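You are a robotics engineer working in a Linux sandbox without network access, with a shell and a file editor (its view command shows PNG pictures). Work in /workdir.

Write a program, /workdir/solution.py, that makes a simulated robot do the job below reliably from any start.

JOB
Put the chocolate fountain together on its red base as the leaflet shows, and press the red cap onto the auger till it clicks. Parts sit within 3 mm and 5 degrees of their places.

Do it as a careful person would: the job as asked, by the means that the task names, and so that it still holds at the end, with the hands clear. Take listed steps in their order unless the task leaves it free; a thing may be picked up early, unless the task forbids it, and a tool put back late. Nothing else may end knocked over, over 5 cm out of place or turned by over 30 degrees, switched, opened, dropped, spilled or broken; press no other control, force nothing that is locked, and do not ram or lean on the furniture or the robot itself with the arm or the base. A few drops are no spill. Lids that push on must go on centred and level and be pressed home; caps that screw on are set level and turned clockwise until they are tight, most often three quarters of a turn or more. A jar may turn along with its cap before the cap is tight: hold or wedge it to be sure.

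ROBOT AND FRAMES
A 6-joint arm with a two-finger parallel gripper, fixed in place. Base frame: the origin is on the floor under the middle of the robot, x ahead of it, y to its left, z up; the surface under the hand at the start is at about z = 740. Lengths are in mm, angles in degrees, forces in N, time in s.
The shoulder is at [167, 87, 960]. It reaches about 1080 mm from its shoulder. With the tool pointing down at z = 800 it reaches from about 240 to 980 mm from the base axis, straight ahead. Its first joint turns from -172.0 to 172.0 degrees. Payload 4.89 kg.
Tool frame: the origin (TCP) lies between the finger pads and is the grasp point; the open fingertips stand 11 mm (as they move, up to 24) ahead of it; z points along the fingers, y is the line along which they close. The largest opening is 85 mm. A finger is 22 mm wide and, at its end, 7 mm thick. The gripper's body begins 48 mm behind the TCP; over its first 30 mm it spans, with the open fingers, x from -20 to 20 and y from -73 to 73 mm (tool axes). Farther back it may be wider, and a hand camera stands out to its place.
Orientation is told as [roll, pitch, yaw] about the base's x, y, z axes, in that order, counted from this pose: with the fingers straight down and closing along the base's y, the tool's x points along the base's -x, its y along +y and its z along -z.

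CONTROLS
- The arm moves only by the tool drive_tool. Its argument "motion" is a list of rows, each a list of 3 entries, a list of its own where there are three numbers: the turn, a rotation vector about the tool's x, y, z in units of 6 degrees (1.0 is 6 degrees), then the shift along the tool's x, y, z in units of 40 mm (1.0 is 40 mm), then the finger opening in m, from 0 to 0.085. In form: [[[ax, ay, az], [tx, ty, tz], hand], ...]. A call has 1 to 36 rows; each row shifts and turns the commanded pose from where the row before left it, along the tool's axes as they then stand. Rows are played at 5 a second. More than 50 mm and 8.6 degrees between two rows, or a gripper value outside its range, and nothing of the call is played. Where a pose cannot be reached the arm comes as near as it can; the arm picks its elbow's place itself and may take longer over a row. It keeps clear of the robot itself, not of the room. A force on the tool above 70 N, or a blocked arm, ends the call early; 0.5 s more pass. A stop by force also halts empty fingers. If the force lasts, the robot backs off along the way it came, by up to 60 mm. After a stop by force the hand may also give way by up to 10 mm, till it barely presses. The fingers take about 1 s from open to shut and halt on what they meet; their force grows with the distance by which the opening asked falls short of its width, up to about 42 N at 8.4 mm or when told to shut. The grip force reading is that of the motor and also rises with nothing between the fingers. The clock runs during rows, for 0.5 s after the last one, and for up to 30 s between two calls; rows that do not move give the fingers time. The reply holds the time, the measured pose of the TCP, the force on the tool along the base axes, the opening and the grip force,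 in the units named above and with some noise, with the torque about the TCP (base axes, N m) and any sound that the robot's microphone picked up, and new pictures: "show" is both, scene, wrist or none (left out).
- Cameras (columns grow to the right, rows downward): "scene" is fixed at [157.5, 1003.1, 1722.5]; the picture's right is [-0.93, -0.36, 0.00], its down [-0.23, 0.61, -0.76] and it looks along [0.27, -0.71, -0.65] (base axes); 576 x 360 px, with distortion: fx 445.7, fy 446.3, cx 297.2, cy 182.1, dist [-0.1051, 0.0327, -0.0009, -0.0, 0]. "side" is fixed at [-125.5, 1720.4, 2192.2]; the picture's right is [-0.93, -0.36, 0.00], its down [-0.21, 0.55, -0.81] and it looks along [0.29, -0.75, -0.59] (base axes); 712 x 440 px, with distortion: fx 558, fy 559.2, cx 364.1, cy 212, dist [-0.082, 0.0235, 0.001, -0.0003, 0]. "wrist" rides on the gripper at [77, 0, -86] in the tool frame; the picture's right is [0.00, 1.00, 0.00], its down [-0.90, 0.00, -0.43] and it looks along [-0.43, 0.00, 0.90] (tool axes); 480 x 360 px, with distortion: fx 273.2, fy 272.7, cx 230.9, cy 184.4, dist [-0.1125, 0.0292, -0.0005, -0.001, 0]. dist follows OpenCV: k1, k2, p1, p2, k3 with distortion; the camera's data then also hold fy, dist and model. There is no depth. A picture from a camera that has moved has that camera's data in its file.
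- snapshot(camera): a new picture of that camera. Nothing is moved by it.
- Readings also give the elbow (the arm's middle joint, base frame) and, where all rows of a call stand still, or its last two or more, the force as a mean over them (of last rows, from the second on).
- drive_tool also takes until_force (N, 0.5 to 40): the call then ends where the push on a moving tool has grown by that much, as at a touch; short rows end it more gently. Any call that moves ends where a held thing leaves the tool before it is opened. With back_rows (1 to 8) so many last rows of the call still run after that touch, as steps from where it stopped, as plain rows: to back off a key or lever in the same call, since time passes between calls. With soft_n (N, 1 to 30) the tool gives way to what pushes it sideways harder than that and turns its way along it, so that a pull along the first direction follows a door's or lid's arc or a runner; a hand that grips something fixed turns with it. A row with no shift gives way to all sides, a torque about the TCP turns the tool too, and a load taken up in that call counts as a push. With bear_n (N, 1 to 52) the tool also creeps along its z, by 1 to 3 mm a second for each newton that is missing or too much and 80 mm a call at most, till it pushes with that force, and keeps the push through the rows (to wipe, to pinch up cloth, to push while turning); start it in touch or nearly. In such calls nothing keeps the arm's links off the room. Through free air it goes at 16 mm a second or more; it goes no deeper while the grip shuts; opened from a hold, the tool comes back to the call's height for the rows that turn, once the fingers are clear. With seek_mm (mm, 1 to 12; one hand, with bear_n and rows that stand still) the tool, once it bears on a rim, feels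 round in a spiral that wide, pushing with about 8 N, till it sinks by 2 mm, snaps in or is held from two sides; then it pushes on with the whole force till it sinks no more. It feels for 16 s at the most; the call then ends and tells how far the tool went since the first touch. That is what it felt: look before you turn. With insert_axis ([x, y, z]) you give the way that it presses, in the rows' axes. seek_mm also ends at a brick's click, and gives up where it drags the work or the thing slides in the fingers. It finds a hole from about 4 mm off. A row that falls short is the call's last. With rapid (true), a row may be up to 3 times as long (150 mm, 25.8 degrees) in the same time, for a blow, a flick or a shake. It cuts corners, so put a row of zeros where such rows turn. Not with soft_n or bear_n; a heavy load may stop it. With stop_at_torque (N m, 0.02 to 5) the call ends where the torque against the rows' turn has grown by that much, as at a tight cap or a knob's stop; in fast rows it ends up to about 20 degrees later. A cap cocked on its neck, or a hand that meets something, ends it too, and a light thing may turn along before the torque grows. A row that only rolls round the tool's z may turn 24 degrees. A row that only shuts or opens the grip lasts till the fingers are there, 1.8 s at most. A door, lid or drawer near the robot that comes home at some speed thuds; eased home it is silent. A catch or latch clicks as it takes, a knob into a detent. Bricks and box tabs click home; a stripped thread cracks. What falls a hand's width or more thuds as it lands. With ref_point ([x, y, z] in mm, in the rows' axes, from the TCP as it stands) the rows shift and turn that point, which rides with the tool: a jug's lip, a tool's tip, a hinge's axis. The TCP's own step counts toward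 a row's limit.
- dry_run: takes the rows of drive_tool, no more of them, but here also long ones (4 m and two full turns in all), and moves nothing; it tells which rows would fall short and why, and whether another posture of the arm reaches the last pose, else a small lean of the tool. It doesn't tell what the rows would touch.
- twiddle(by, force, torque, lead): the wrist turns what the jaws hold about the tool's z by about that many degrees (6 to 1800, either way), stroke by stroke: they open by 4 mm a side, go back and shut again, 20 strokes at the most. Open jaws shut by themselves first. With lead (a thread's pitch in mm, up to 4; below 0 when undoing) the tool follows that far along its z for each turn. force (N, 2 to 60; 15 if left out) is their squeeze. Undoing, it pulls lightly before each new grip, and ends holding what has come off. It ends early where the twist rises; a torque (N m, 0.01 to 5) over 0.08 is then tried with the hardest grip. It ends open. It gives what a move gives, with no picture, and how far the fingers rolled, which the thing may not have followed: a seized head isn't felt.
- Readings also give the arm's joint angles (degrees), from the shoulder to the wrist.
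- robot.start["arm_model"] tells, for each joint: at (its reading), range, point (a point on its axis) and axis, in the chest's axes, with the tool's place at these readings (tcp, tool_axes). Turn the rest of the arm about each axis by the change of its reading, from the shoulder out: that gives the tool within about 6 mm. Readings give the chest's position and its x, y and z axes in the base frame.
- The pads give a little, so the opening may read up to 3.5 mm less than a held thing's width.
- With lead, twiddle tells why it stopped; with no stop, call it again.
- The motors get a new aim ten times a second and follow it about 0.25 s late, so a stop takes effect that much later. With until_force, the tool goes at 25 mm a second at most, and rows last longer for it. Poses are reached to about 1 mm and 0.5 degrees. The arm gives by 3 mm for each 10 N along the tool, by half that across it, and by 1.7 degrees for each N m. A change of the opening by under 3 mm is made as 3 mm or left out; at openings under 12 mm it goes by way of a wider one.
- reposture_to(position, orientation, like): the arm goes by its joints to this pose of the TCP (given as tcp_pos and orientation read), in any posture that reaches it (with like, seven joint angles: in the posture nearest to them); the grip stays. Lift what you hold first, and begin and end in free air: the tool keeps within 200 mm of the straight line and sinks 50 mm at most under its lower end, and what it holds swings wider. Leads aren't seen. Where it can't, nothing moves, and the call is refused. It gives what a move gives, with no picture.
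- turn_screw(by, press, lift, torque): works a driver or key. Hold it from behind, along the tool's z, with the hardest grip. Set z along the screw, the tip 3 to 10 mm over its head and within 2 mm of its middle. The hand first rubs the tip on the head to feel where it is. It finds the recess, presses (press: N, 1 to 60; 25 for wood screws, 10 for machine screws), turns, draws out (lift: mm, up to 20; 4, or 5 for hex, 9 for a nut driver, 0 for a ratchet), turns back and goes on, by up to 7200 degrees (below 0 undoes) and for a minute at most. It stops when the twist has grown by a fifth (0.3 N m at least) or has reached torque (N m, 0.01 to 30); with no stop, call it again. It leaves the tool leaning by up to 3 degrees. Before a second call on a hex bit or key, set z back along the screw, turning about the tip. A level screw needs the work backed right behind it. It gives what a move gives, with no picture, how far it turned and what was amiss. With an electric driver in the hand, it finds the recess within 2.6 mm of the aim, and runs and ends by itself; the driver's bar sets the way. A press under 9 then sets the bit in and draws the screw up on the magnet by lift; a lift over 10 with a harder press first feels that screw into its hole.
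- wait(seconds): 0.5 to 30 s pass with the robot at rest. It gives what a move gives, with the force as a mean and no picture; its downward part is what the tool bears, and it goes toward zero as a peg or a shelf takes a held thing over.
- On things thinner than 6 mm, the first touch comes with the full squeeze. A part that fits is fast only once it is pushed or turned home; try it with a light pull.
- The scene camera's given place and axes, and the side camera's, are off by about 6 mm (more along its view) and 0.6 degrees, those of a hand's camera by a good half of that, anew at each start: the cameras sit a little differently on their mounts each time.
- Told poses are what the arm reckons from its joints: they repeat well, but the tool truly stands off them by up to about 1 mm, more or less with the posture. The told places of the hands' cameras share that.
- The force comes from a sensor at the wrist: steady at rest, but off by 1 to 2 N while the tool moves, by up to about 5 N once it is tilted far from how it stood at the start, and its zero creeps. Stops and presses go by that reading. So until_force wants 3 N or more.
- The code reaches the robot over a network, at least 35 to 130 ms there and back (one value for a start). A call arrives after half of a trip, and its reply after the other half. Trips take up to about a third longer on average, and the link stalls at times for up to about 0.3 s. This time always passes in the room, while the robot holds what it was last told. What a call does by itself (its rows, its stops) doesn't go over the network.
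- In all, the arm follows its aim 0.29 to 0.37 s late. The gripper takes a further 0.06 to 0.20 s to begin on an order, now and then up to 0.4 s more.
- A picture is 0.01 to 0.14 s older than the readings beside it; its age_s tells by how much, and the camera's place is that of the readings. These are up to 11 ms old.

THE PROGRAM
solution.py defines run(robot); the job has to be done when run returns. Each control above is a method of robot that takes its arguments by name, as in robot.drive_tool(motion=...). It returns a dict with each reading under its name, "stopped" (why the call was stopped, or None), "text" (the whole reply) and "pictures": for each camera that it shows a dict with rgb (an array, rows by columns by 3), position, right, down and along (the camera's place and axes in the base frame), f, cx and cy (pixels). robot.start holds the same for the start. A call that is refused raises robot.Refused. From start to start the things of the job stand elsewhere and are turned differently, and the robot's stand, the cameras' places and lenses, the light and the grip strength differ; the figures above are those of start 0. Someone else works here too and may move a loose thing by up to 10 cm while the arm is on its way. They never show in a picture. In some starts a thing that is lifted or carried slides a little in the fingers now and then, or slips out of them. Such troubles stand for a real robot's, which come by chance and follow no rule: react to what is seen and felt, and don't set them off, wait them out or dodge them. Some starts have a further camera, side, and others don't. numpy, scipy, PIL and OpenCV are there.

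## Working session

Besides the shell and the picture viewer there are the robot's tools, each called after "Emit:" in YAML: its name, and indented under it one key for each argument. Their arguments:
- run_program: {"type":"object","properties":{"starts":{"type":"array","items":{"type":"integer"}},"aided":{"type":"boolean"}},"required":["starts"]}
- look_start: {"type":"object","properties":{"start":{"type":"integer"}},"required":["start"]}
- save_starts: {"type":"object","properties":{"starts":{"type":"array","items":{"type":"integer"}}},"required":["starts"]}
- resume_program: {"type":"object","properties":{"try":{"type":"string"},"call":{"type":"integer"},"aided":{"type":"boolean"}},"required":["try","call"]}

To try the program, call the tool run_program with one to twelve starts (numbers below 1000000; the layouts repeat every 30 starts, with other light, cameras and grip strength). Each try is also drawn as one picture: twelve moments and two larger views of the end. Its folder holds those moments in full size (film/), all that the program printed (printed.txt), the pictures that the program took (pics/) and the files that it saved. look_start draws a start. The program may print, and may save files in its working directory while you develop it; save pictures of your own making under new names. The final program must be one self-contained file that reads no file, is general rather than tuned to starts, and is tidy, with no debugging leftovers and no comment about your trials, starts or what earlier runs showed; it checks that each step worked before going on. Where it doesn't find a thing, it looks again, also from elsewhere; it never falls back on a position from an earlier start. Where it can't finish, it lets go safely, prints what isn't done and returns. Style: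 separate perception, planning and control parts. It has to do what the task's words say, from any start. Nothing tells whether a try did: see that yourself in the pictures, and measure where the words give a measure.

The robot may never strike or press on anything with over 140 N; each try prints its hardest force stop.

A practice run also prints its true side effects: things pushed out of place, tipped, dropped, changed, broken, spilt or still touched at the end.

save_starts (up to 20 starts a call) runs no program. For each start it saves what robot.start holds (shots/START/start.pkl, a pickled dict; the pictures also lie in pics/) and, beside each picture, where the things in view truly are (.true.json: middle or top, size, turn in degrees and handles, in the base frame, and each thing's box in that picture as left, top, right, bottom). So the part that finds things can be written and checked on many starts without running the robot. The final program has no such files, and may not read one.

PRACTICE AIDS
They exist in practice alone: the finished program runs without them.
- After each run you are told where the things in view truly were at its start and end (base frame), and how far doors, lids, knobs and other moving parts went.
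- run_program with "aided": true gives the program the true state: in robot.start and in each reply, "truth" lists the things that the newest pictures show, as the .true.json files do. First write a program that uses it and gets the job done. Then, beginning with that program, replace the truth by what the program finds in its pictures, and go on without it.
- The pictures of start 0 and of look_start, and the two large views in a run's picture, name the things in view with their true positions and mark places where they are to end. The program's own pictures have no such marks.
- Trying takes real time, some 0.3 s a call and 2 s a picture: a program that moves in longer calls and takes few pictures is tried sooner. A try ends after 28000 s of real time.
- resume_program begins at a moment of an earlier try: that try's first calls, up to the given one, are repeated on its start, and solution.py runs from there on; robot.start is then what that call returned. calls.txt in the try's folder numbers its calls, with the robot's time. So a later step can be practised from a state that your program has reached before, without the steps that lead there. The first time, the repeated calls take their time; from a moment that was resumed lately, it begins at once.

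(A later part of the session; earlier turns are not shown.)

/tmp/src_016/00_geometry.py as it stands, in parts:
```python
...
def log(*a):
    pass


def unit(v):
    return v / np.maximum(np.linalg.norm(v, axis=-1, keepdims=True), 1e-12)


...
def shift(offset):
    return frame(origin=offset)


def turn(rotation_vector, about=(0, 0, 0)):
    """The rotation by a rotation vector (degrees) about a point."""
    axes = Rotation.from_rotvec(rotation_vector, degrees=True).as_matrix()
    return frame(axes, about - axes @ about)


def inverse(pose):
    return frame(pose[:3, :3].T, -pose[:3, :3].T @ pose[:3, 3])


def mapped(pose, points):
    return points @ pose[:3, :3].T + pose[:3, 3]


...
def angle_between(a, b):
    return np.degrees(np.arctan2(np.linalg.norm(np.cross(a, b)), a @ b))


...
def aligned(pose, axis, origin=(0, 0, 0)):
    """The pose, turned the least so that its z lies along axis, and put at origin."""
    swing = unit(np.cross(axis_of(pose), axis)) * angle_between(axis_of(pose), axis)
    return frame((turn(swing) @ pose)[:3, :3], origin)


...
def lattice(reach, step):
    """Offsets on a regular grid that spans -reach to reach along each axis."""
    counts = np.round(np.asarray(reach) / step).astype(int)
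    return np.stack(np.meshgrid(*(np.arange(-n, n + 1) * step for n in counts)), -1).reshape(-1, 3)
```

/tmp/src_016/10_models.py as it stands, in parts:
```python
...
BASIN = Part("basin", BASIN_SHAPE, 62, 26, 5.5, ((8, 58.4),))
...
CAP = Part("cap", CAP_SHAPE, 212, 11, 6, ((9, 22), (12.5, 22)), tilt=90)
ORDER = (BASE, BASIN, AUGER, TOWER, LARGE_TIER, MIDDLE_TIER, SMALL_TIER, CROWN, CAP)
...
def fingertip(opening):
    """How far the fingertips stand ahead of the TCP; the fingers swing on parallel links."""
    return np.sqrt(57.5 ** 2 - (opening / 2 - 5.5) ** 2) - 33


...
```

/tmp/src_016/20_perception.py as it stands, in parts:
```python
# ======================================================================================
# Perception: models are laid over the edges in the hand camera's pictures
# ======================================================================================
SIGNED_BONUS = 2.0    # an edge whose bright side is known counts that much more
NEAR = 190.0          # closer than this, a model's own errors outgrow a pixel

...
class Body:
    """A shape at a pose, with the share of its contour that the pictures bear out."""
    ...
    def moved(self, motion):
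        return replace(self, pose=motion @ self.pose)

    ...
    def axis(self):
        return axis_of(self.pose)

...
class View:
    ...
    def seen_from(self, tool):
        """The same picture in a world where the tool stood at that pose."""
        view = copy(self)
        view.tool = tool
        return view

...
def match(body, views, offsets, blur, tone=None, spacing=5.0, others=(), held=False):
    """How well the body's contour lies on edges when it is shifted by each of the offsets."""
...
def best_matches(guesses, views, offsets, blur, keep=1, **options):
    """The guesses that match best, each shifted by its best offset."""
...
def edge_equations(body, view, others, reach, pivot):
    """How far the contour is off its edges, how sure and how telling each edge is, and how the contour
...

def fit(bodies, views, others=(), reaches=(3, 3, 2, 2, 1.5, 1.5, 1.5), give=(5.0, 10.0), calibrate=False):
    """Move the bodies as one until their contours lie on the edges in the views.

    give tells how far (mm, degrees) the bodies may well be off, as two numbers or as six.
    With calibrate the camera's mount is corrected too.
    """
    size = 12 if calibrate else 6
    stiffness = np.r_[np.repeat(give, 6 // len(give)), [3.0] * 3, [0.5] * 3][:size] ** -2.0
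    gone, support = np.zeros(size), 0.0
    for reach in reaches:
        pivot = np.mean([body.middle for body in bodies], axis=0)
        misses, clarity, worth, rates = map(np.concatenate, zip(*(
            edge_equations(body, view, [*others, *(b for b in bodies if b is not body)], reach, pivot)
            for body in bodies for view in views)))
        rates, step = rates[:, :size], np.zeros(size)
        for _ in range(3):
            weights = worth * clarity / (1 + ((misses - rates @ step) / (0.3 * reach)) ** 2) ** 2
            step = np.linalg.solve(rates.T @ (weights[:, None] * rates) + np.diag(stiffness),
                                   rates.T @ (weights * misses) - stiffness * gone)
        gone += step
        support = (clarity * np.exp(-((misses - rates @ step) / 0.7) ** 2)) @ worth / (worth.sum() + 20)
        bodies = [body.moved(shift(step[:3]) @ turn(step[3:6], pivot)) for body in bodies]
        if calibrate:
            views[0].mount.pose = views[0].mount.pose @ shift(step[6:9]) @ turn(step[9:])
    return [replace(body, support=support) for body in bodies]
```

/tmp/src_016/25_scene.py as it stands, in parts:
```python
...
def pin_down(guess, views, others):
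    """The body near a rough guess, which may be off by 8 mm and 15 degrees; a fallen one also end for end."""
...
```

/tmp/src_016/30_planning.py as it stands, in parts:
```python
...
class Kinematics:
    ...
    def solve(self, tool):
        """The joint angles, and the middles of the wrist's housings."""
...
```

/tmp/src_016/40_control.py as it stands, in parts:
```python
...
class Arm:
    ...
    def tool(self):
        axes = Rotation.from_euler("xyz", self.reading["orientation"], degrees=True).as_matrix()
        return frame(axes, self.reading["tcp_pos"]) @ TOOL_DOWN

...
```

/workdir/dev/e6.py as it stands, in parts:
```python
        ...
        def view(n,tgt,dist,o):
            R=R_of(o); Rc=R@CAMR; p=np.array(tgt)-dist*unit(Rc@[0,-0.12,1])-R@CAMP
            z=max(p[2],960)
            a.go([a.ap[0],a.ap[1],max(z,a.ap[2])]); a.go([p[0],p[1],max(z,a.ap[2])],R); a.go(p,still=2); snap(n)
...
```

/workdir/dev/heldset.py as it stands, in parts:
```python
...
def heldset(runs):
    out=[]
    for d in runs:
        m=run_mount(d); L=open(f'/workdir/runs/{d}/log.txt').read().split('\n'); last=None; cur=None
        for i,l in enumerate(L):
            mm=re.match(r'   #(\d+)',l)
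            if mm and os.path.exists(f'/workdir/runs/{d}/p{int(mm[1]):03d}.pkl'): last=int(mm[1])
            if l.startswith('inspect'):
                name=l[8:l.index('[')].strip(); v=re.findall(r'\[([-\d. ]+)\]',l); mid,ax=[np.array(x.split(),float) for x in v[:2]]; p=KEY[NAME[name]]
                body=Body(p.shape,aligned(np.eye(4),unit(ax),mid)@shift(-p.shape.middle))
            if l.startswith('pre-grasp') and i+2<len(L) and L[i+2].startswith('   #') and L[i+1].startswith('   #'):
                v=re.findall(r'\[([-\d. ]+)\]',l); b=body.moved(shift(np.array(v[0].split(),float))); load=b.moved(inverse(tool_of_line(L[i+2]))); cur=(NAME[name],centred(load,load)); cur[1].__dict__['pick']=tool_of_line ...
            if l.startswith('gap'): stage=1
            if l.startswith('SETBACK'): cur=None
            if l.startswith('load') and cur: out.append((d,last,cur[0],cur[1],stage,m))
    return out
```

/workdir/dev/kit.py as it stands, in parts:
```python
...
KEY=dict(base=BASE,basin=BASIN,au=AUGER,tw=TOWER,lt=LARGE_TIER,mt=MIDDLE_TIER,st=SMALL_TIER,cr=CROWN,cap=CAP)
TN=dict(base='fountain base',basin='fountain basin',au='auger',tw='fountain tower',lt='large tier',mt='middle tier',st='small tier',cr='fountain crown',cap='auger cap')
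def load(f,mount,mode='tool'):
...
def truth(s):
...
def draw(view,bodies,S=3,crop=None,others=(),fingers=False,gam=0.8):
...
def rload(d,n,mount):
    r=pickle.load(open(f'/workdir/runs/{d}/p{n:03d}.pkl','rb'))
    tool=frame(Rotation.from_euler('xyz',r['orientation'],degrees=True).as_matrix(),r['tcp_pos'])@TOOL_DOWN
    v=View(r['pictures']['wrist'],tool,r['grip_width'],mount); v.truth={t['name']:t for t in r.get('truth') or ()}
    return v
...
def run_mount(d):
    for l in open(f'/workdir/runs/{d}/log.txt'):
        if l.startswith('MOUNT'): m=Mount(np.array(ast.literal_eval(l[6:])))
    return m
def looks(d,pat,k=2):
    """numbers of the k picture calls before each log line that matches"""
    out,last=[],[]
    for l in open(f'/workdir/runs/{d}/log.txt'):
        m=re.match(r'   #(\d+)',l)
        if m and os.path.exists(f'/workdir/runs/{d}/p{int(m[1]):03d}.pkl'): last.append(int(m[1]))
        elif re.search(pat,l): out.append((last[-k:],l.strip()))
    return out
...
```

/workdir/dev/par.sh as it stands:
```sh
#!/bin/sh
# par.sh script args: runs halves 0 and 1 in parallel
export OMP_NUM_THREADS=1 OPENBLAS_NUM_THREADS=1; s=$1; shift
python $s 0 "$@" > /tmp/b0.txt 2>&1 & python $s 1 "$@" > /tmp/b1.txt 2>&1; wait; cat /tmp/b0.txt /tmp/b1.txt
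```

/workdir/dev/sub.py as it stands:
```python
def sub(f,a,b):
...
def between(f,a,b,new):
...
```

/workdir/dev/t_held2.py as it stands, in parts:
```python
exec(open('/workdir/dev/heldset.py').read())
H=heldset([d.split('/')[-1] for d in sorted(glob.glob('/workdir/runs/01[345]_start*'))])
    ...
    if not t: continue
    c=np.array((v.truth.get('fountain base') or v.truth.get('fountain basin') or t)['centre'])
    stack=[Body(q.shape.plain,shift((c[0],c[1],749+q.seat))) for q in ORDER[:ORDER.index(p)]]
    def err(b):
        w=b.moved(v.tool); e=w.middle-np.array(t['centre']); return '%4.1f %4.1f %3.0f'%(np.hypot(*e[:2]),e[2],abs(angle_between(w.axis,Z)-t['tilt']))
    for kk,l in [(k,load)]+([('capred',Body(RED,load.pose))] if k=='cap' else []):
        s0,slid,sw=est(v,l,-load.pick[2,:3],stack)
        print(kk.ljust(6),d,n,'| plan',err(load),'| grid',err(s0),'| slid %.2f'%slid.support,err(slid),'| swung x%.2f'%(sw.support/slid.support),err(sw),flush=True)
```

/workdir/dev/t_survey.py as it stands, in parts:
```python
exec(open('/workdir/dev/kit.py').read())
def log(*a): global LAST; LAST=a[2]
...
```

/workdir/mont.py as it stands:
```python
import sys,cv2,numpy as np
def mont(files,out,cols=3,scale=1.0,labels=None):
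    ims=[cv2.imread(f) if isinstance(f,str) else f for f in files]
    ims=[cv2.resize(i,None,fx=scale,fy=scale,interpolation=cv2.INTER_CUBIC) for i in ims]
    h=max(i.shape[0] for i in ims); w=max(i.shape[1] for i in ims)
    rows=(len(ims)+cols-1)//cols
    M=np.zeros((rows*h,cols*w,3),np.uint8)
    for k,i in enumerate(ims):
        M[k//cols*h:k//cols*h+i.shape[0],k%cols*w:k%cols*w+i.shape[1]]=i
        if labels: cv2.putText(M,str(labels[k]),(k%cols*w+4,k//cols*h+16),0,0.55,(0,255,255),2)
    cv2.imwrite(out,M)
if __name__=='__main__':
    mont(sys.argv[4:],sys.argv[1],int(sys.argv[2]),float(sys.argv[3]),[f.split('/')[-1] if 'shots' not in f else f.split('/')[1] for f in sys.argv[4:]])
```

```bash
cd /workdir && cat > dev/t_held3.py <<'EOF'
exec(open('/workdir/dev/heldset.py').read())
H=heldset([d.split('/')[-1] for d in sorted(glob.glob('/workdir/runs/01[356]_start*')) if 'MOUNT' in open(d+'/log.txt').read()])
def est(view,load,down,others):
    others=[o.moved(inverse(view.tool)) for o in others]; views=[view.seen_from(np.eye(4))]
    ways=unit(np.linspace(down,-view.tool[2,:3],5)*(1,0,1))
    offsets=np.concatenate([np.arange(-1,20,0.5)[:,None]*w for w in ways])
    sc=match(load,views,offsets,1.5,others=others,held=True,spacing=3.0)*(1-0.008*np.linalg.norm(offsets,axis=1))
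    s0=load.moved(shift(offsets[sc.argmax()]))
    slid=fit([s0],views,others,give=(0.3,0.15))[0]
    pinch=Z*(fingertip(view.opening)-8)
    mid=load.moved(shift(pinch-load.middle))
    guesses=[mid.moved(turn(swing*Y,pinch)) for swing in np.arange(-180,180,10)]
    swung=best_matches(guesses,views,lattice((21,0,21),1.5),2.0,keep=4,others=others,held=True,spacing=3.0)
    swung=max((fit([b],views,others,reaches=(5,4,3,2,2,1.5,1.5),give=(2,0.3,2,0.1,2,0.1))[0] for b in [*swung,slid]),key=lambda b:b.support)
    return s0,slid,swung
H=[h for h in H if h[2]=='cap']
for d,n,k,load,stage,m in H[int(sys.argv[1])::2]:
    v=rload(d,n,m); t=v.truth.get(TN[k]); p=KEY[k]
    if not t: continue
    c=np.array((v.truth.get('fountain base') or v.truth.get('fountain basin') or v.truth.get('fountain crown') or t)['centre'])
    stack=[Body(q.shape.plain,shift((c[0],c[1],749+q.seat))) for q in ORDER[:ORDER.index(p)]]
    def err(b):
        w=b.moved(v.tool); e=w.middle-np.array(t['centre']); return '%4.1f %4.1f %3.0f'%(np.hypot(*e[:2]),e[2],abs(angle_between(w.axis,Z)-t['tilt']))
    s0,slid,sw=est(v,load,-load.pick[2,:3],stack)
    print(d,n,stage,'slant %4d'%np.degrees(np.arctan2(load.axis[0],-load.axis[2])),'| plan',err(load),'| slid %.2f'%slid.support,err(slid),'| swung %.2f x%.2f'%(sw.support,sw.support/slid.support),err(sw),flush=True)
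EOF
dev/par.sh dev/t_held3.py
```

```text
013_start11 136 0 slant   85 | plan  0.6  0.4   0 | slid 0.27  0.6  0.0   0 | swung 0.57 x2.15  4.6 -6.3   0
013_start12 122 0 slant  -55 | plan  0.5 -0.1   2 | slid 0.62  1.3 -0.1   2 | swung 0.66 x1.06  0.9 -0.1   1
013_start16 131 0 slant  -64 | plan  1.3  0.6   0 | slid 0.46  0.6  0.7   0 | swung 0.49 x1.07  0.9  0.6   0
013_start19 123 0 slant   45 | plan  0.4  0.7   1 | slid 0.44  0.3  1.6   1 | swung 0.46 x1.04  0.7  2.3   1
013_start22 112 0 slant   89 | plan  0.1  0.0   1 | slid 0.51  0.4  0.2   1 | swung 0.62 x1.21  2.0  1.5   0
013_start7 119 0 slant   90 | plan  0.3 -0.3   1 | slid 0.44  0.8 -0.0   1 | swung 0.58 x1.31  1.5  0.7   0
015_start303 140 0 slant   64 | plan  1.5 -0.5   1 | slid 0.35  1.5  0.0   1 | swung 0.48 x1.38  1.9  0.8   2
015_start306 111 0 slant   55 | plan  0.8  0.4   1 | slid 0.41  0.7  1.0   1 | swung 0.39 x0.96  0.7  0.1   0
015_start320 112 0 slant  -54 | plan  1.0 -1.0   0 | slid 0.49  1.0 -0.9   0 | swung 0.51 x1.03  0.7 -1.0   0
015_start324 137 0 slant   54 | plan  0.8 -0.5   1 | slid 0.41  0.8  0.0   1 | swung 0.52 x1.28  7.4 12.1  10
015_start329 110 0 slant   65 | plan  0.3 -0.8   0 | slid 0.43  0.4 -0.1   0 | swung 0.49 x1.13  0.7  0.5   1
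016_start335 132 0 slant  -75 | plan  1.3  0.1   1 | slid 0.47  1.0  0.2   1 | swung 0.51 x1.08  1.1  0.3   1
016_start344 127 0 slant   89 | plan  1.2 -0.5   1 | slid 0.51  1.1 -0.5   1 | swung 0.60 x1.17  1.2 -0.4   0
016_start345 126 0 slant   89 | plan  1.9 -0.5   1 | slid 0.52  1.5 -0.8   1 | swung 0.65 x1.26  2.6  0.3   0
016_start354 115 0 slant -147 | plan  1.1  0.6   1 | slid 0.56  1.0  0.5   1 | swung 0.56 x1.01  1.0  0.4   1
016_start355 112 0 slant  -65 | plan  0.5  0.5   2 | slid 0.46  0.6 -1.4   2 | swung 0.57 x1.23 10.8 -1.3   2
013_start11 151 0 slant  -74 | plan  2.3 -0.3   4 | slid 0.37  1.8 -0.5   4 | swung 0.53 x1.41  0.5  0.2   1
013_start16 130 0 slant  -64 | plan  1.2  0.6   2 | slid 0.56  0.5  0.8   2 | swung 0.60 x1.08  0.8  0.9   2
013_start16 132 0 slant  -64 | plan  1.2  1.4   0 | slid 0.52  1.2  0.6   0 | swung 0.54 x1.05  1.4  0.7   0
013_start2 110 0 slant  -55 | plan  0.4 -0.5   0 | slid 0.56  0.4 -0.4   0 | swung 0.58 x1.04  0.7 -0.4   1
013_start23 128 0 slant   55 | plan  1.3  1.9   1 | slid 0.40  1.2  1.5   1 | swung 0.42 x1.07  1.2  1.9   1
013_start8 109 0 slant  -54 | plan  0.3  0.6   1 | slid 0.57  0.3  0.5   1 | swung 0.57 x1.01  0.4  0.5   1
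015_start304 124 0 slant   89 | plan  0.5 -0.9   0 | slid 0.46  1.0 -0.2   0 | swung 0.56 x1.20  1.4  0.4   1
015_start309 122 0 slant  -74 | plan  1.8  0.3   1 | slid 0.61  0.5  0.1   1 | swung 0.66 x1.08  0.8  0.1   0
015_start324 126 0 slant   -7 | plan  1.7  2.7   1 | slid 0.55  1.1 -0.6   1 | swung 0.58 x1.06  1.0 -0.0   1
015_start328 144 0 slant  -89 | plan  1.0 -0.6   1 | slid 0.47  1.0 -0.6   1 | swung 0.54 x1.16  0.9 -0.3   1
016_start331 149 0 slant   90 | plan  0.4 -0.3   1 | slid 0.45  0.7 -0.1   1 | swung 0.59 x1.31  1.7  0.8   2
016_start336 207 0 slant  -65 | plan  0.9  2.8   1 | slid 0.44  0.9  0.6   1 | swung 0.45 x1.03  2.8  0.5 179
016_start345 124 0 slant   89 | plan  1.2 -0.3   1 | slid 0.55  1.5  0.0   1 | swung 0.64 x1.17  1.9  0.4   0
016_start351 112 0 slant  -64 | plan  3.9 -20.6  91 | slid 0.12  7.2 -32.2  91 | swung 0.38 x3.17 28.3 -9.6  11
016_start354 126 0 slant   55 | plan  0.7  0.6   1 | slid 0.31  1.0  1.5   1 | swung 0.36 x1.16  5.2  8.3   8
016_start357 127 0 slant  -45 | plan  0.4  0.3   0 | slid 0.51  0.8  0.1   0 | swung 0.54 x1.05  0.7 -2.3  17
```

```bash
cd /workdir && python - <<'EOF'
import glob,re,collections
S=collections.defaultdict(list)
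for f in sorted(glob.glob('runs/016_*/log.txt')):
    for l in open(f):
        if l.startswith('inspect'): name=l[8:l.index('[')].strip()
        if 'slid/swung' in l: S[name].append(tuple(map(float,l.split()[1:3])))
        if l.startswith('gap'): S['gap '+name].append((float(l.split()[1]),))
        if l.startswith('pre-grasp'): S['pre '+name].append((float(l.split()[1]),))
for k in sorted(S): print(k,' '.join('/'.join('%.2f'%x for x in t) for t in sorted(S[k])))
EOF
grep -B3 -A6 "can't be put on" runs/016_start335/log.txt | cut -c1-200
```

```text
auger 0.48/0.45 0.52/0.52 0.53/0.51 0.55/0.56 0.56/0.46 0.58/0.61 0.59/0.61 0.63/0.64 0.65/0.62 0.70/0.67
base 0.71/0.72 0.73/0.73 0.75/0.77
basin 0.56/0.58 0.57/0.57 0.57/0.57 0.57/0.57 0.57/0.58 0.58/0.58 0.58/0.58 0.58/0.58 0.60/0.59 0.60/0.60 0.60/0.61 0.60/0.61 0.61/0.62 0.62/0.63 0.63/0.64 0.63/0.64 0.64/0.65 0.66/0.66 0.66/0.66 0.66/0.66
crown 0.39/0.43 0.40/0.41 0.41/0.43 0.43/0.42 0.43/0.44 0.44/0.49 0.46/0.55 0.49/0.56 0.50/0.52 0.53/0.55
gap auger -0.72 -0.58 -0.52 -0.47 -0.39 -0.08 0.30 0.33 0.72 0.73
gap basin -1.34 -1.33 -1.29 -1.12 -0.98 -0.93 -0.45 0.06 0.06 0.33
gap cap -5.24 -2.48 -0.39 0.38 0.60 0.83 0.90 1.07 1.14
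gap crown 0.01 0.12 0.13 0.22 0.35 0.43 0.67 0.89 0.96 2.10 2.50
gap large tier -1.41 -1.30 -1.24 -0.65 -0.32 -0.17 0.58 0.87 1.06 1.09 26.24 27.43 27.87
gap middle tier -0.44 -0.27 0.02 0.14 0.24 0.51 0.60 0.76 0.78 0.99
gap small tier -0.59 -0.03 0.03 0.10 0.13 0.13 0.21 0.26 0.32 0.35 28.00
gap tower -0.63 -0.46 -0.22 -0.14 -0.01 0.02 0.29 0.41 0.44 0.72
large tier 0.41/0.58 0.50/0.57 0.52/0.50 0.53/0.59 0.56/0.61 0.57/0.64 0.58/0.62 0.59/0.60 0.63/0.67 0.66/0.66 0.67/0.67 0.72/0.77
middle tier 0.41/0.55 0.57/0.63 0.60/0.65 0.65/0.66 0.66/0.67 0.67/0.68 0.72/0.73 0.74/0.74 0.74/0.75 0.80/0.80
pre auger 0.42 0.42 0.50 0.50 0.51 0.52 0.54 0.54 0.61 0.61
pre base 0.67 0.70 0.72
pre basin 0.04 0.64 0.67 0.70 0.71 0.72 0.72 0.73 0.75 0.76 0.76 0.76 0.78
pre cap 0.25 0.32 0.40 0.40 0.46 0.49 0.53 0.53 0.54 0.54 0.55 0.58 0.64
pre crown 0.51 0.55 0.56 0.58 0.60 0.60 0.60 0.62 0.64 0.68 0.68 0.72
pre large tier 0.01 0.49 0.53 0.55 0.56 0.57 0.60 0.61 0.61 0.64 0.64 0.68
pre middle tier 0.38 0.39 0.50 0.51 0.54 0.54 0.54 0.54 0.57 0.58 0.62 0.63
pre small tier 0.47 0.47 0.54 0.58 0.61 0.62 0.63 0.64 0.65 0.73
pre tower 0.43 0.45 0.46 0.47 0.50 0.51 0.51 0.53 0.54 0.57 0.57
small tier 0.36/0.63 0.48/0.57 0.56/0.58 0.58/0.61 0.59/0.63 0.64/0.66 0.67/0.67 0.70/0.70 0.72/0.73 0.79/0.81
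tower 0.43/0.65 0.54/0.57 0.55/0.56 0.56/0.55 0.56/0.61 0.58/0.64 0.60/0.59 0.61/0.61 0.61/0.62 0.61/0.62 0.62/0.66
   #108 348.1 14 {'until_force': 5.0} [845.4, 279.9, 781.5] [15.1, -1.4, 149.0] F [-0.4, 0.0, -0.2] w 35.9  
   #109 349.7 3  [845.4, 279.9, 781.6] [15.1, -1.4, 149.0] F [-0.3, -0.4, -0.3] w 21.6  
   #110 351.2 4  [845.5, 280.1, 822.9] [15.1, -1.4, 149.0] F [0.3, 0.0, -1.1] w 21.6  
SETBACK the cap can't be put on as it is held
   #111 352.5 3  [845.4, 280.1, 822.6] [15.1, -1.4, 149.0] F [-0.1, -0.3, -1.2] w 21.6  
   #112 356.5 16  [781.5, 85.0, 819.5] [7.4, -1.8, 95.5] F [-0.7, 0.0, -0.2] w 21.6  
   #113 357.8 3  [781.5, 85.0, 819.5] [7.4, -1.8, 95.5] F [-0.4, 0.3, -0.2] w 21.6  
load [0. 0. 0.] 0.0
   #114 358.8 1  [782.7, 85.3, 819.5] [7.4, -1.8, 95.5] F [-0.6, -0.2, -0.3] w 21.6  
   #115 361.8 13 {'until_force': 5.0} [783.5, 84.8, 781.9] [7.4, -1.8, 95.5] F [-0.6, 0.2, 0.2] w 21.6 stopped in row 12: the force on the tool changed by as much as was asked; the commanded pose now 
```

```bash
cd /workdir && cat > dev/t_insp.py <<'EOF'
exec(open('/workdir/dev/kit.py').read())
BYNAME={p.name:p for p in ORDER}
def sup(v,b,give,reaches=(2,1.5)): return fit([b],[v],(),reaches=reaches,give=give)[0].support
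runs=[d.split('/')[-1] for d in sorted(glob.glob('/workdir/runs/01[356]_start*')) if 'MOUNT' in open(d+'/log.txt').read()]
for d in runs[int(sys.argv[1])::2]:
    m=run_mount(d)
    for ns,l in looks(d,'^inspect'):
        name=l[8:l.index('[')].strip(); p=BYNAME[name]; v=re.findall(r'\[([-\d. ]+)\]',l); mid,ax,s0=[np.array(x.split(),float) for x in v[:3]]
        if not (p is CAP and mid[2]<900 or s0.min()<0.33 and mid[2]<830): continue
        V=[rload(d,n,m) for n in ns]; b=Body(p.shape,aligned(np.eye(4),unit(ax),mid)@shift(-p.shape.middle))
        b=fit([b],V)[0]; f=fit([replace(b,pose=b.pose@p.shape.lookalikes[0])],V)[0]
        t=V[0].truth.get(TN[[k for k,q in KEY.items() if q is p][0]]); err=np.linalg.norm(b.middle-t['centre']) if t else 99
        print(d[4:],ns[0],name,'err %.1f'%err,'joint %.2f/%.2f'%(b.support,f.support),*(np.array([[sup(v,x,g,r) for v in V] for x in (b,f)]).ravel() for g,r in (((0.1,0.05),(2,1.5)),((0.6,0.3),(3,2,1.5)))),flush=True)
EOF
dev/par.sh dev/t_insp.py
```

```text
start11 119 cap err 1.1 joint 0.42/0.27 [0.55 0.18 0.37 0.15] [0.56 0.34 0.37 0.18]
start11 129 cap err 0.8 joint 0.40/0.26 [0.32 0.44 0.18 0.31] [0.39 0.46 0.18 0.32]
start11 141 cap err 1.9 joint 0.49/0.29 [0.29 0.6  0.21 0.33] [0.63 0.61 0.37 0.33]
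start11 145 cap err 1.2 joint 0.54/0.34 [0.65 0.36 0.32 0.32] [0.66 0.57 0.33 0.39]
start16 120 cap err 1.3 joint 0.48/0.37 [0.56 0.29 0.28 0.41] [0.57 0.62 0.3  0.42]
start16 124 cap err 1.2 joint 0.53/0.36 [0.41 0.59 0.32 0.36] [0.64 0.6  0.33 0.38]
start19 103 cap err 0.4 joint 0.52/0.35 [0.48 0.47 0.32 0.33] [0.49 0.48 0.32 0.33]
start19 110 cap err 0.7 joint 0.53/0.28 [0.47 0.51 0.2  0.33] [0.47 0.51 0.21 0.36]
start19 117 cap err 0.4 joint 0.50/0.28 [0.41 0.5  0.18 0.36] [0.42 0.51 0.19 0.36]
start22 106 cap err 0.8 joint 0.63/0.43 [0.56 0.6  0.41 0.39] [0.58 0.61 0.41 0.39]
start7 107 cap err 2.6 joint 0.46/0.60 [0.44 0.43 0.57 0.54] [0.45 0.43 0.57 0.54]
start7 113 cap err 1.0 joint 0.58/0.37 [0.49 0.57 0.29 0.41] [0.51 0.58 0.32 0.4 ]
start304 118 cap err 1.2 joint 0.61/0.44 [0.54 0.59 0.29 0.54] [0.55 0.6  0.32 0.54]
start306 105 cap err 1.0 joint 0.64/0.44 [0.62 0.55 0.51 0.32] [0.62 0.57 0.51 0.33]
start320 106 cap err 0.8 joint 0.49/0.36 [0.51 0.45 0.34 0.33] [0.59 0.56 0.33 0.34]
start328 138 cap err 0.2 joint 0.65/0.48 [0.57 0.63 0.4  0.48] [0.57 0.62 0.41 0.49]
start331 143 cap err 0.7 joint 0.64/0.36 [0.58 0.61 0.4  0.29] [0.59 0.61 0.4  0.29]
start336 162 cap err 1.1 joint 0.52/0.36 [0.62 0.32 0.5  0.19] [0.64 0.54 0.5  0.33]
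start336 201 cap err 0.8 joint 0.60/0.37 [0.54 0.56 0.3  0.39] [0.55 0.55 0.3  0.39]
start345 118 cap err 1.7 joint 0.62/0.45 [0.62 0.53 0.39 0.46] [0.62 0.58 0.39 0.5 ]
start354 108 cap err 0.5 joint 0.63/0.41 [0.53 0.62 0.27 0.49] [0.56 0.64 0.28 0.49]
start354 120 cap err 0.7 joint 0.62/0.45 [0.58 0.56 0.36 0.48] [0.61 0.57 0.37 0.48]
start356 198 cap err 1.5 joint 0.43/0.29 [0.56 0.22 0.36 0.18] [0.55 0.28 0.37 0.19]
start356 217 cap err 1.2 joint 0.33/0.32 [0.43 0.18 0.41 0.18] [0.43 0.22 0.42 0.28]
start12 116 cap err 0.9 joint 0.67/0.47 [0.64 0.6  0.5  0.37] [0.65 0.61 0.5  0.37]
start2 104 cap err 0.7 joint 0.53/0.36 [0.48 0.51 0.39 0.29] [0.48 0.51 0.39 0.3 ]
start23 122 cap err 0.9 joint 0.64/0.42 [0.6  0.59 0.34 0.42] [0.61 0.61 0.34 0.41]
start8 103 cap err 0.9 joint 0.64/0.44 [0.6  0.6  0.45 0.38] [0.61 0.63 0.47 0.39]
start303 134 cap err 0.4 joint 0.56/0.39 [0.49 0.55 0.27 0.46] [0.52 0.57 0.3  0.49]
start309 116 cap err 1.2 joint 0.59/0.44 [0.47 0.62 0.37 0.45] [0.5  0.64 0.38 0.46]
start324 93 crown err 69.7 joint 0.01/0.01 [0.01 0.02 0.01 0.01] [0.01 0.02 0.01 0.01]
start324 105 crown err 1.0 joint 0.46/0.14 [0.2  0.75 0.07 0.2 ] [0.21 0.75 0.07 0.2 ]
start324 119 cap err 0.8 joint 0.63/0.32 [0.53 0.63 0.27 0.33] [0.55 0.64 0.29 0.34]
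start324 131 cap err 1.2 joint 0.65/0.45 [0.62 0.59 0.37 0.47] [0.65 0.61 0.39 0.49]
start329 104 cap err 1.0 joint 0.44/0.36 [0.29 0.5  0.32 0.34] [0.46 0.53 0.33 0.33]
start335 105 cap err 1.7 joint 0.55/0.36 [0.48 0.52 0.17 0.5 ] [0.5  0.53 0.2  0.49]
start335 126 cap err 1.3 joint 0.63/0.46 [0.56 0.6  0.37 0.48] [0.59 0.59 0.37 0.49]
start344 121 cap err 0.7 joint 0.65/0.43 [0.58 0.62 0.32 0.47] [0.58 0.62 0.33 0.48]
start351 106 cap err 0.9 joint 0.55/0.38 [0.48 0.55 0.35 0.36] [0.55 0.57 0.35 0.36]
start355 106 cap err 1.7 joint 0.64/0.45 [0.57 0.62 0.48 0.36] [0.59 0.64 0.49 0.36]
start357 121 cap err 0.3 joint 0.48/0.33 [0.42 0.47 0.31 0.3 ] [0.47 0.48 0.39 0.35]
```

```bash
cd /workdir && cat > /tmp/e.py <<'EOF'
exec(open('/workdir/dev/sub.py').read())
between('20_perception.py','def fit(bodies','    return [replace(body, support=support) for body in bodies]','''def fit(bodies, views, others=(), reaches=(3, 3, 2, 2, 1.5, 1.5, 1.5), give=(5.0, 10.0), calibrate=False):
    """Move the bodies as one until their contours lie on the edges in the views.

    give tells how far (mm, degrees) the bodies may well be off, as two numbers or as six.  The views may
    stray from each other by the arm's own error.  With calibrate the camera's mount is corrected too.
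    """
    gives = [np.repeat(give, 6 // len(give)), np.repeat((3.0, 0.5) if calibrate else (1e-6, 1e-6), 3),
             np.full(3 * len(views), ARM_ERROR if len(views) > 1 else 1e-6)]
    stiffness = np.concatenate(gives) ** -2.0
    gone, support = np.zeros(len(stiffness)), 0.0
    for reach in reaches:
        pivot = np.mean([body.middle for body in bodies], axis=0)
        equations = []
        for (view, own), body in product(zip(views, np.eye(len(views))), bodies):
            *edges, rates = edge_equations(body, view, [*others, *(b for b in bodies if b is not body)], reach, pivot)
            equations.append((*edges, np.hstack([rates, np.kron(own, -rates[:, :3])])))
        misses, clarity, worth, rates = map(np.concatenate, zip(*equations))
        step = np.zeros(len(stiffness))
        for _ in range(3):
            weights = worth * clarity / (1 + ((misses - rates @ step) / (0.3 * reach)) ** 2) ** 2
            step = np.linalg.solve(rates.T @ (weights[:, None] * rates) + np.diag(stiffness),
                                   rates.T @ (weights * misses) - stiffness * gone)
        gone += step
        support = (clarity * np.exp(-((misses - rates @ step) / 0.7) ** 2)) @ worth / (worth.sum() + 20)
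        bodies = [body.moved(shift(step[:3]) @ turn(step[3:6], pivot)) for body in bodies]
        views = [view.seen_from(shift(stray) @ view.tool) for view, stray in zip(views, step[12:].reshape(-1, 3))]
        if calibrate:
            views[0].mount.pose = views[0].mount.pose @ shift(step[6:9]) @ turn(step[9:12])
''')
sub('20_perception.py','''NEAR = 190.0 ''','''ARM_ERROR = 0.4       # by how much the arm misjudges where the hand is
NEAR = 190.0 ''')
EOF
cat dev/sub.py; python /tmp/e.py; sed -n '/^def fit/,$p' src/20_perception.py | tail -8
cat > dev/t_insp.py <<'EOF'
exec(open('/workdir/dev/kit.py').read())
BYNAME={p.name:p for p in ORDER}
def sup(v,b,give,reaches=(2,1.5)): return fit([b],[v],(),reaches=reaches,give=give)[0].support
runs=[d.split('/')[-1] for d in sorted(glob.glob('/workdir/runs/01[56]_start*')) if 'MOUNT' in open(d+'/log.txt').read()]
R=[]
for d in runs[int(sys.argv[1])::2]:
    m=run_mount(d)
    for ns,l in looks(d,'^inspect'):
        name=l[8:l.index('[')].strip(); p=BYNAME[name]; v=re.findall(r'\[([-\d. ]+)\]',l); mid,ax,s0,mv=[np.array(x.split(),float) for x in v[:4]]
        if mid[2]>826 or p is BASIN and mid[2]>800: continue
        V=[rload(d,n,m) for n in ns]; b0=Body(p.shape,aligned(np.eye(4),unit(ax),mid-mv)@shift(-p.shape.middle))
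        t=V[0].truth.get(TN[[k for k,q in KEY.items() if q is p][0]])
        if not t or np.linalg.norm(mid-t['centre'])>10: continue
        row=[]
        for ARM_ERROR in (1e-6,0.15,0.4):
            b=pin_down(b0,V,[]); e=b.middle-t['centre']
            row.append((np.hypot(*e[:2]),e[2],abs(angle_between(b.axis,Z)-t['tilt']),b.support,min(sup(v,b,(0.1,0.05)) for v in V),min(sup(v,b,(0.6,0.3),(3,2,1.5)) for v in V)))
        R.append((name,d,ns,np.array(row)))
pickle.dump(R,open('/tmp/insp%s.pkl'%sys.argv[1],'wb'))
EOF
time dev/par.sh dev/t_insp.py; cat > /tmp/b.py <<'EOF'
import pickle,numpy as np
np.set_printoptions(precision=2,suppress=True,linewidth=200)
R=pickle.load(open('/tmp/insp0.pkl','rb'))+pickle.load(open('/tmp/insp1.pkl','rb'))
for n in sorted({r[0] for r in R}):
    A=np.array([r[3] for r in R if r[0]==n]); print(n,len(A))
    for k in range(A.shape[1]): print('   rms',np.sqrt((A[:,k,:3]**2).mean(0)),'max',np.abs(A[:,k,:3]).max(0),'sup mean',A[:,k,3:].mean(0),'min',A[:,k,3:].min(0))
EOF
python /tmp/b.py
```

```text
def sub(f,a,b):
    f='/workdir/src/'+f.split('/')[-1]; s=open(f).read(); assert s.count(a)==1,(f,a,s.count(a)); open(f,'w').write(s.replace(a,b))
def between(f,a,b,new):
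    f='/workdir/src/'+f.split('/')[-1]; s=open(f).read(); i=s.index(a); j=s.index(b,i+1) if b else len(s); open(f,'w').write(s[:i]+new+s[j:])
        gone += step
        support = (clarity * np.exp(-((misses - rates @ step) / 0.7) ** 2)) @ worth / (worth.sum() + 20)
        bodies = [body.moved(shift(step[:3]) @ turn(step[3:6], pivot)) for body in bodies]
        views = [view.seen_from(shift(stray) @ view.tool) for view, stray in zip(views, step[12:].reshape(-1, 3))]
        if calibrate:
            views[0].mount.pose = views[0].mount.pose @ shift(step[6:9]) @ turn(step[9:12])
    return [replace(body, support=support) for body in bodies]

auger 19
   rms [0.58 0.45 0.31] max [1.45 0.99 0.47] sup mean [0.55 0.5  0.53] min [0.43 0.36 0.41]
   rms [0.59 0.45 0.31] max [1.45 1.02 0.49] sup mean [0.56 0.5  0.53] min [0.44 0.35 0.38]
   rms [0.6  0.56 0.31] max [1.46 1.17 0.54] sup mean [0.57 0.5  0.54] min [0.47 0.38 0.41]
base 11
   rms [0.68 0.45 0.66] max [1.19 0.8  1.05] sup mean [0.7  0.66 0.7 ] min [0.65 0.56 0.67]
   rms [0.67 0.51 0.64] max [1.17 0.92 1.07] sup mean [0.72 0.67 0.71] min [0.69 0.59 0.68]
   rms [0.67 0.61 0.63] max [1.2 1.1 1.1] sup mean [0.73 0.67 0.71] min [0.71 0.63 0.68]
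basin 23
   rms [0.55 0.4  0.35] max [1.09 1.32 0.7 ] sup mean [0.78 0.79 0.82] min [0.71 0.68 0.77]
   rms [0.54 0.51 0.27] max [1.05 1.7  0.63] sup mean [0.84 0.81 0.82] min [0.77 0.75 0.77]
   rms [0.54 0.58 0.31] max [1.06 1.82 0.62] sup mean [0.84 0.81 0.82] min [0.77 0.76 0.77]
cap 23
   rms [0.76 0.73 1.69] max [1.63 1.67 6.41] sup mean [0.57 0.48 0.52] min [0.33 0.18 0.19]
   rms [0.75 0.73 1.68] max [1.61 1.7  6.34] sup mean [0.59 0.49 0.53] min [0.34 0.19 0.19]
   rms [0.7  0.8  1.61] max [1.54 1.94 5.74] sup mean [0.62 0.49 0.55] min [0.39 0.18 0.24]
crown 20
   rms [0.75 0.59 0.52] max [1.69 1.76 0.87] sup mean [0.67 0.62 0.63] min [0.46 0.2  0.21]
   rms [0.75 0.65 0.47] max [1.68 1.87 0.84] sup mean [0.68 0.62 0.64] min [0.47 0.2  0.22]
   rms [0.81 0.8  0.38] max [1.68 2.11 0.74] sup mean [0.68 0.6  0.64] min [0.5  0.22 0.29]
large tier 21
   rms [0.72 0.5  0.44] max [1.43 1.43 0.97] sup mean [0.59 0.57 0.59] min [0.46 0.42 0.44]
   rms [0.72 0.55 0.41] max [1.44 1.57 0.97] sup mean [0.6  0.57 0.59] min [0.47 0.43 0.48]
   rms [0.74 0.78 0.39] max [1.48 1.86 0.91] sup mean [0.61 0.57 0.59] min [0.51 0.41 0.5 ]
middle tier 21
   rms [0.63 0.58 1.51] max [1.26 1.95 4.25] sup mean [0.57 0.54 0.56] min [0.44 0.38 0.38]
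   rms [0.69 0.75 1.27] max [1.55 2.03 3.99] sup mean [0.58 0.54 0.56] min [0.43 0.28 0.29]
   rms [0.7  0.89 1.3 ] max [1.41 2.24 4.43] sup mean [0.59 0.53 0.56] min [0.44 0.23 0.28]
small tier 24
   rms [0.7  0.69 0.53] max [1.09 1.66 1.35] sup mean [0.6  0.57 0.59] min [0.46 0.45 0.47]
   rms [0.7  0.73 0.51] max [1.09 1.79 1.21] sup mean [0.61 0.58 0.59] min [0.48 0.47 0.48]
   rms [0.71 0.89 0.51] max [1.12 2.14 1.38] sup mean [0.62 0.57 0.59] min [0.51 0.43 0.49]
tower 20
   rms [0.6  0.52 0.33] max [1.54 1.9  0.5 ] sup mean [0.53 0.49 0.52] min [0.39 0.33 0.39]
   rms [0.58 0.53 0.33] max [1.52 2.01 0.52] sup mean [0.55 0.5  0.53] min [0.41 0.34 0.39]
   rms [0.57 0.71 0.34] max [1.55 2.28 0.57] sup mean [0.56 0.5  0.53] min [0.44 0.35 0.39]
real	1m1.639s
user	2m0.621s
sys	0m1.151s
```

```bash
cd /workdir && cp /tmp/src_016/20_perception.py src/20_perception.py && grep -E '#(198|199|217|218) ' runs/016_start356/log.txt; grep -E '#(105|106) ' runs/015_start324/log.txt;  cat > /tmp/a.py <<'EOF'
exec(open('/workdir/dev/kit.py').read())
BYNAME={p.name:p for p in ORDER}
ims=[]
for d,pat,k in (('016_start356','inspect cap',0),('016_start356','inspect cap',1),('015_start324','inspect crown',1)):
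    m=run_mount(d); ns,l=looks(d,pat)[k]
    name=l[8:l.index('[')].strip(); p=BYNAME[name]; v=re.findall(r'\[([-\d. ]+)\]',l); mid,ax=[np.array(x.split(),float) for x in v[:2]]
    b=Body(p.shape,aligned(np.eye(4),unit(ax),mid)@shift(-p.shape.middle))
    for n in ns:
        v=rload(d,n,m); f=fit([b],[v],give=(3,1))[0]; print(n,f.support,f.middle-b.middle,mapped(inverse(v.camera),f.middle)-mapped(inverse(v.camera),b.middle),pickle.load(open(f'runs/{d}/p{n:03d}.pkl','rb'))['pictures']['wrist'].get('age_s'))
        ims.append(draw(v,[b],S=5,crop=50))
mont(ims,'v/a.png',3,1)
EOF
python /tmp/a.py
```

```text
   #198 711.7 15  [893.7, 217.6, 848.1] [-2.5, -26.5, -76.3] F [-0.2, -2.7, -0.6] w 85.1  
   #199 717.9 27  [878.2, 217.9, 846.9] [-9.1, -21.5, 104.2] F [0.6, 2.6, -0.1] w 85.1  
   #217 787.3 18  [899.5, 194.7, 839.5] [12.4, -17.3, -77.2] F [-0.1, -1.3, 0.0] w 85.1  
   #218 793.6 27  [890.8, 245.6, 830.9] [-10.1, 1.4, 101.5] F [0.8, 0.0, -0.3] w 85.1  
   #105 387.0 17  [643.3, -27.5, 819.3] [-39.3, 19.5, -53.4] F [-1.0, -0.5, -1.9] w 85.2  
   #106 391.5 18  [525.1, -78.9, 828.9] [26.3, 19.1, -83.7] F [0.5, -0.9, 1.0] w 85.2  
198 0.5540716119698458 [ 0.08 -0.19 -0.23] [ 0.04 -0.06  0.3 ] 0.038
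199 0.5299204323862917 [-1.58  0.5  -1.16] [ 1.61 -0.14  1.22] 0.044
217 0.4468471862749561 [ 0.26 -0.48 -0.67] [-0.03 -0.08  0.86] 0.048
218 0.3076521084136607 [-1.15  0.19 -1.96] [ 1.41 -0.31  1.76] 0.033
105 0.27787007201991115 [-0.9  -1.72 -2.09] [-0.29  0.31  2.82] 0.115
106 0.7507176788490624 [-0.1   0.    0.12] [-0.04  0.01 -0.15] 0.116
```

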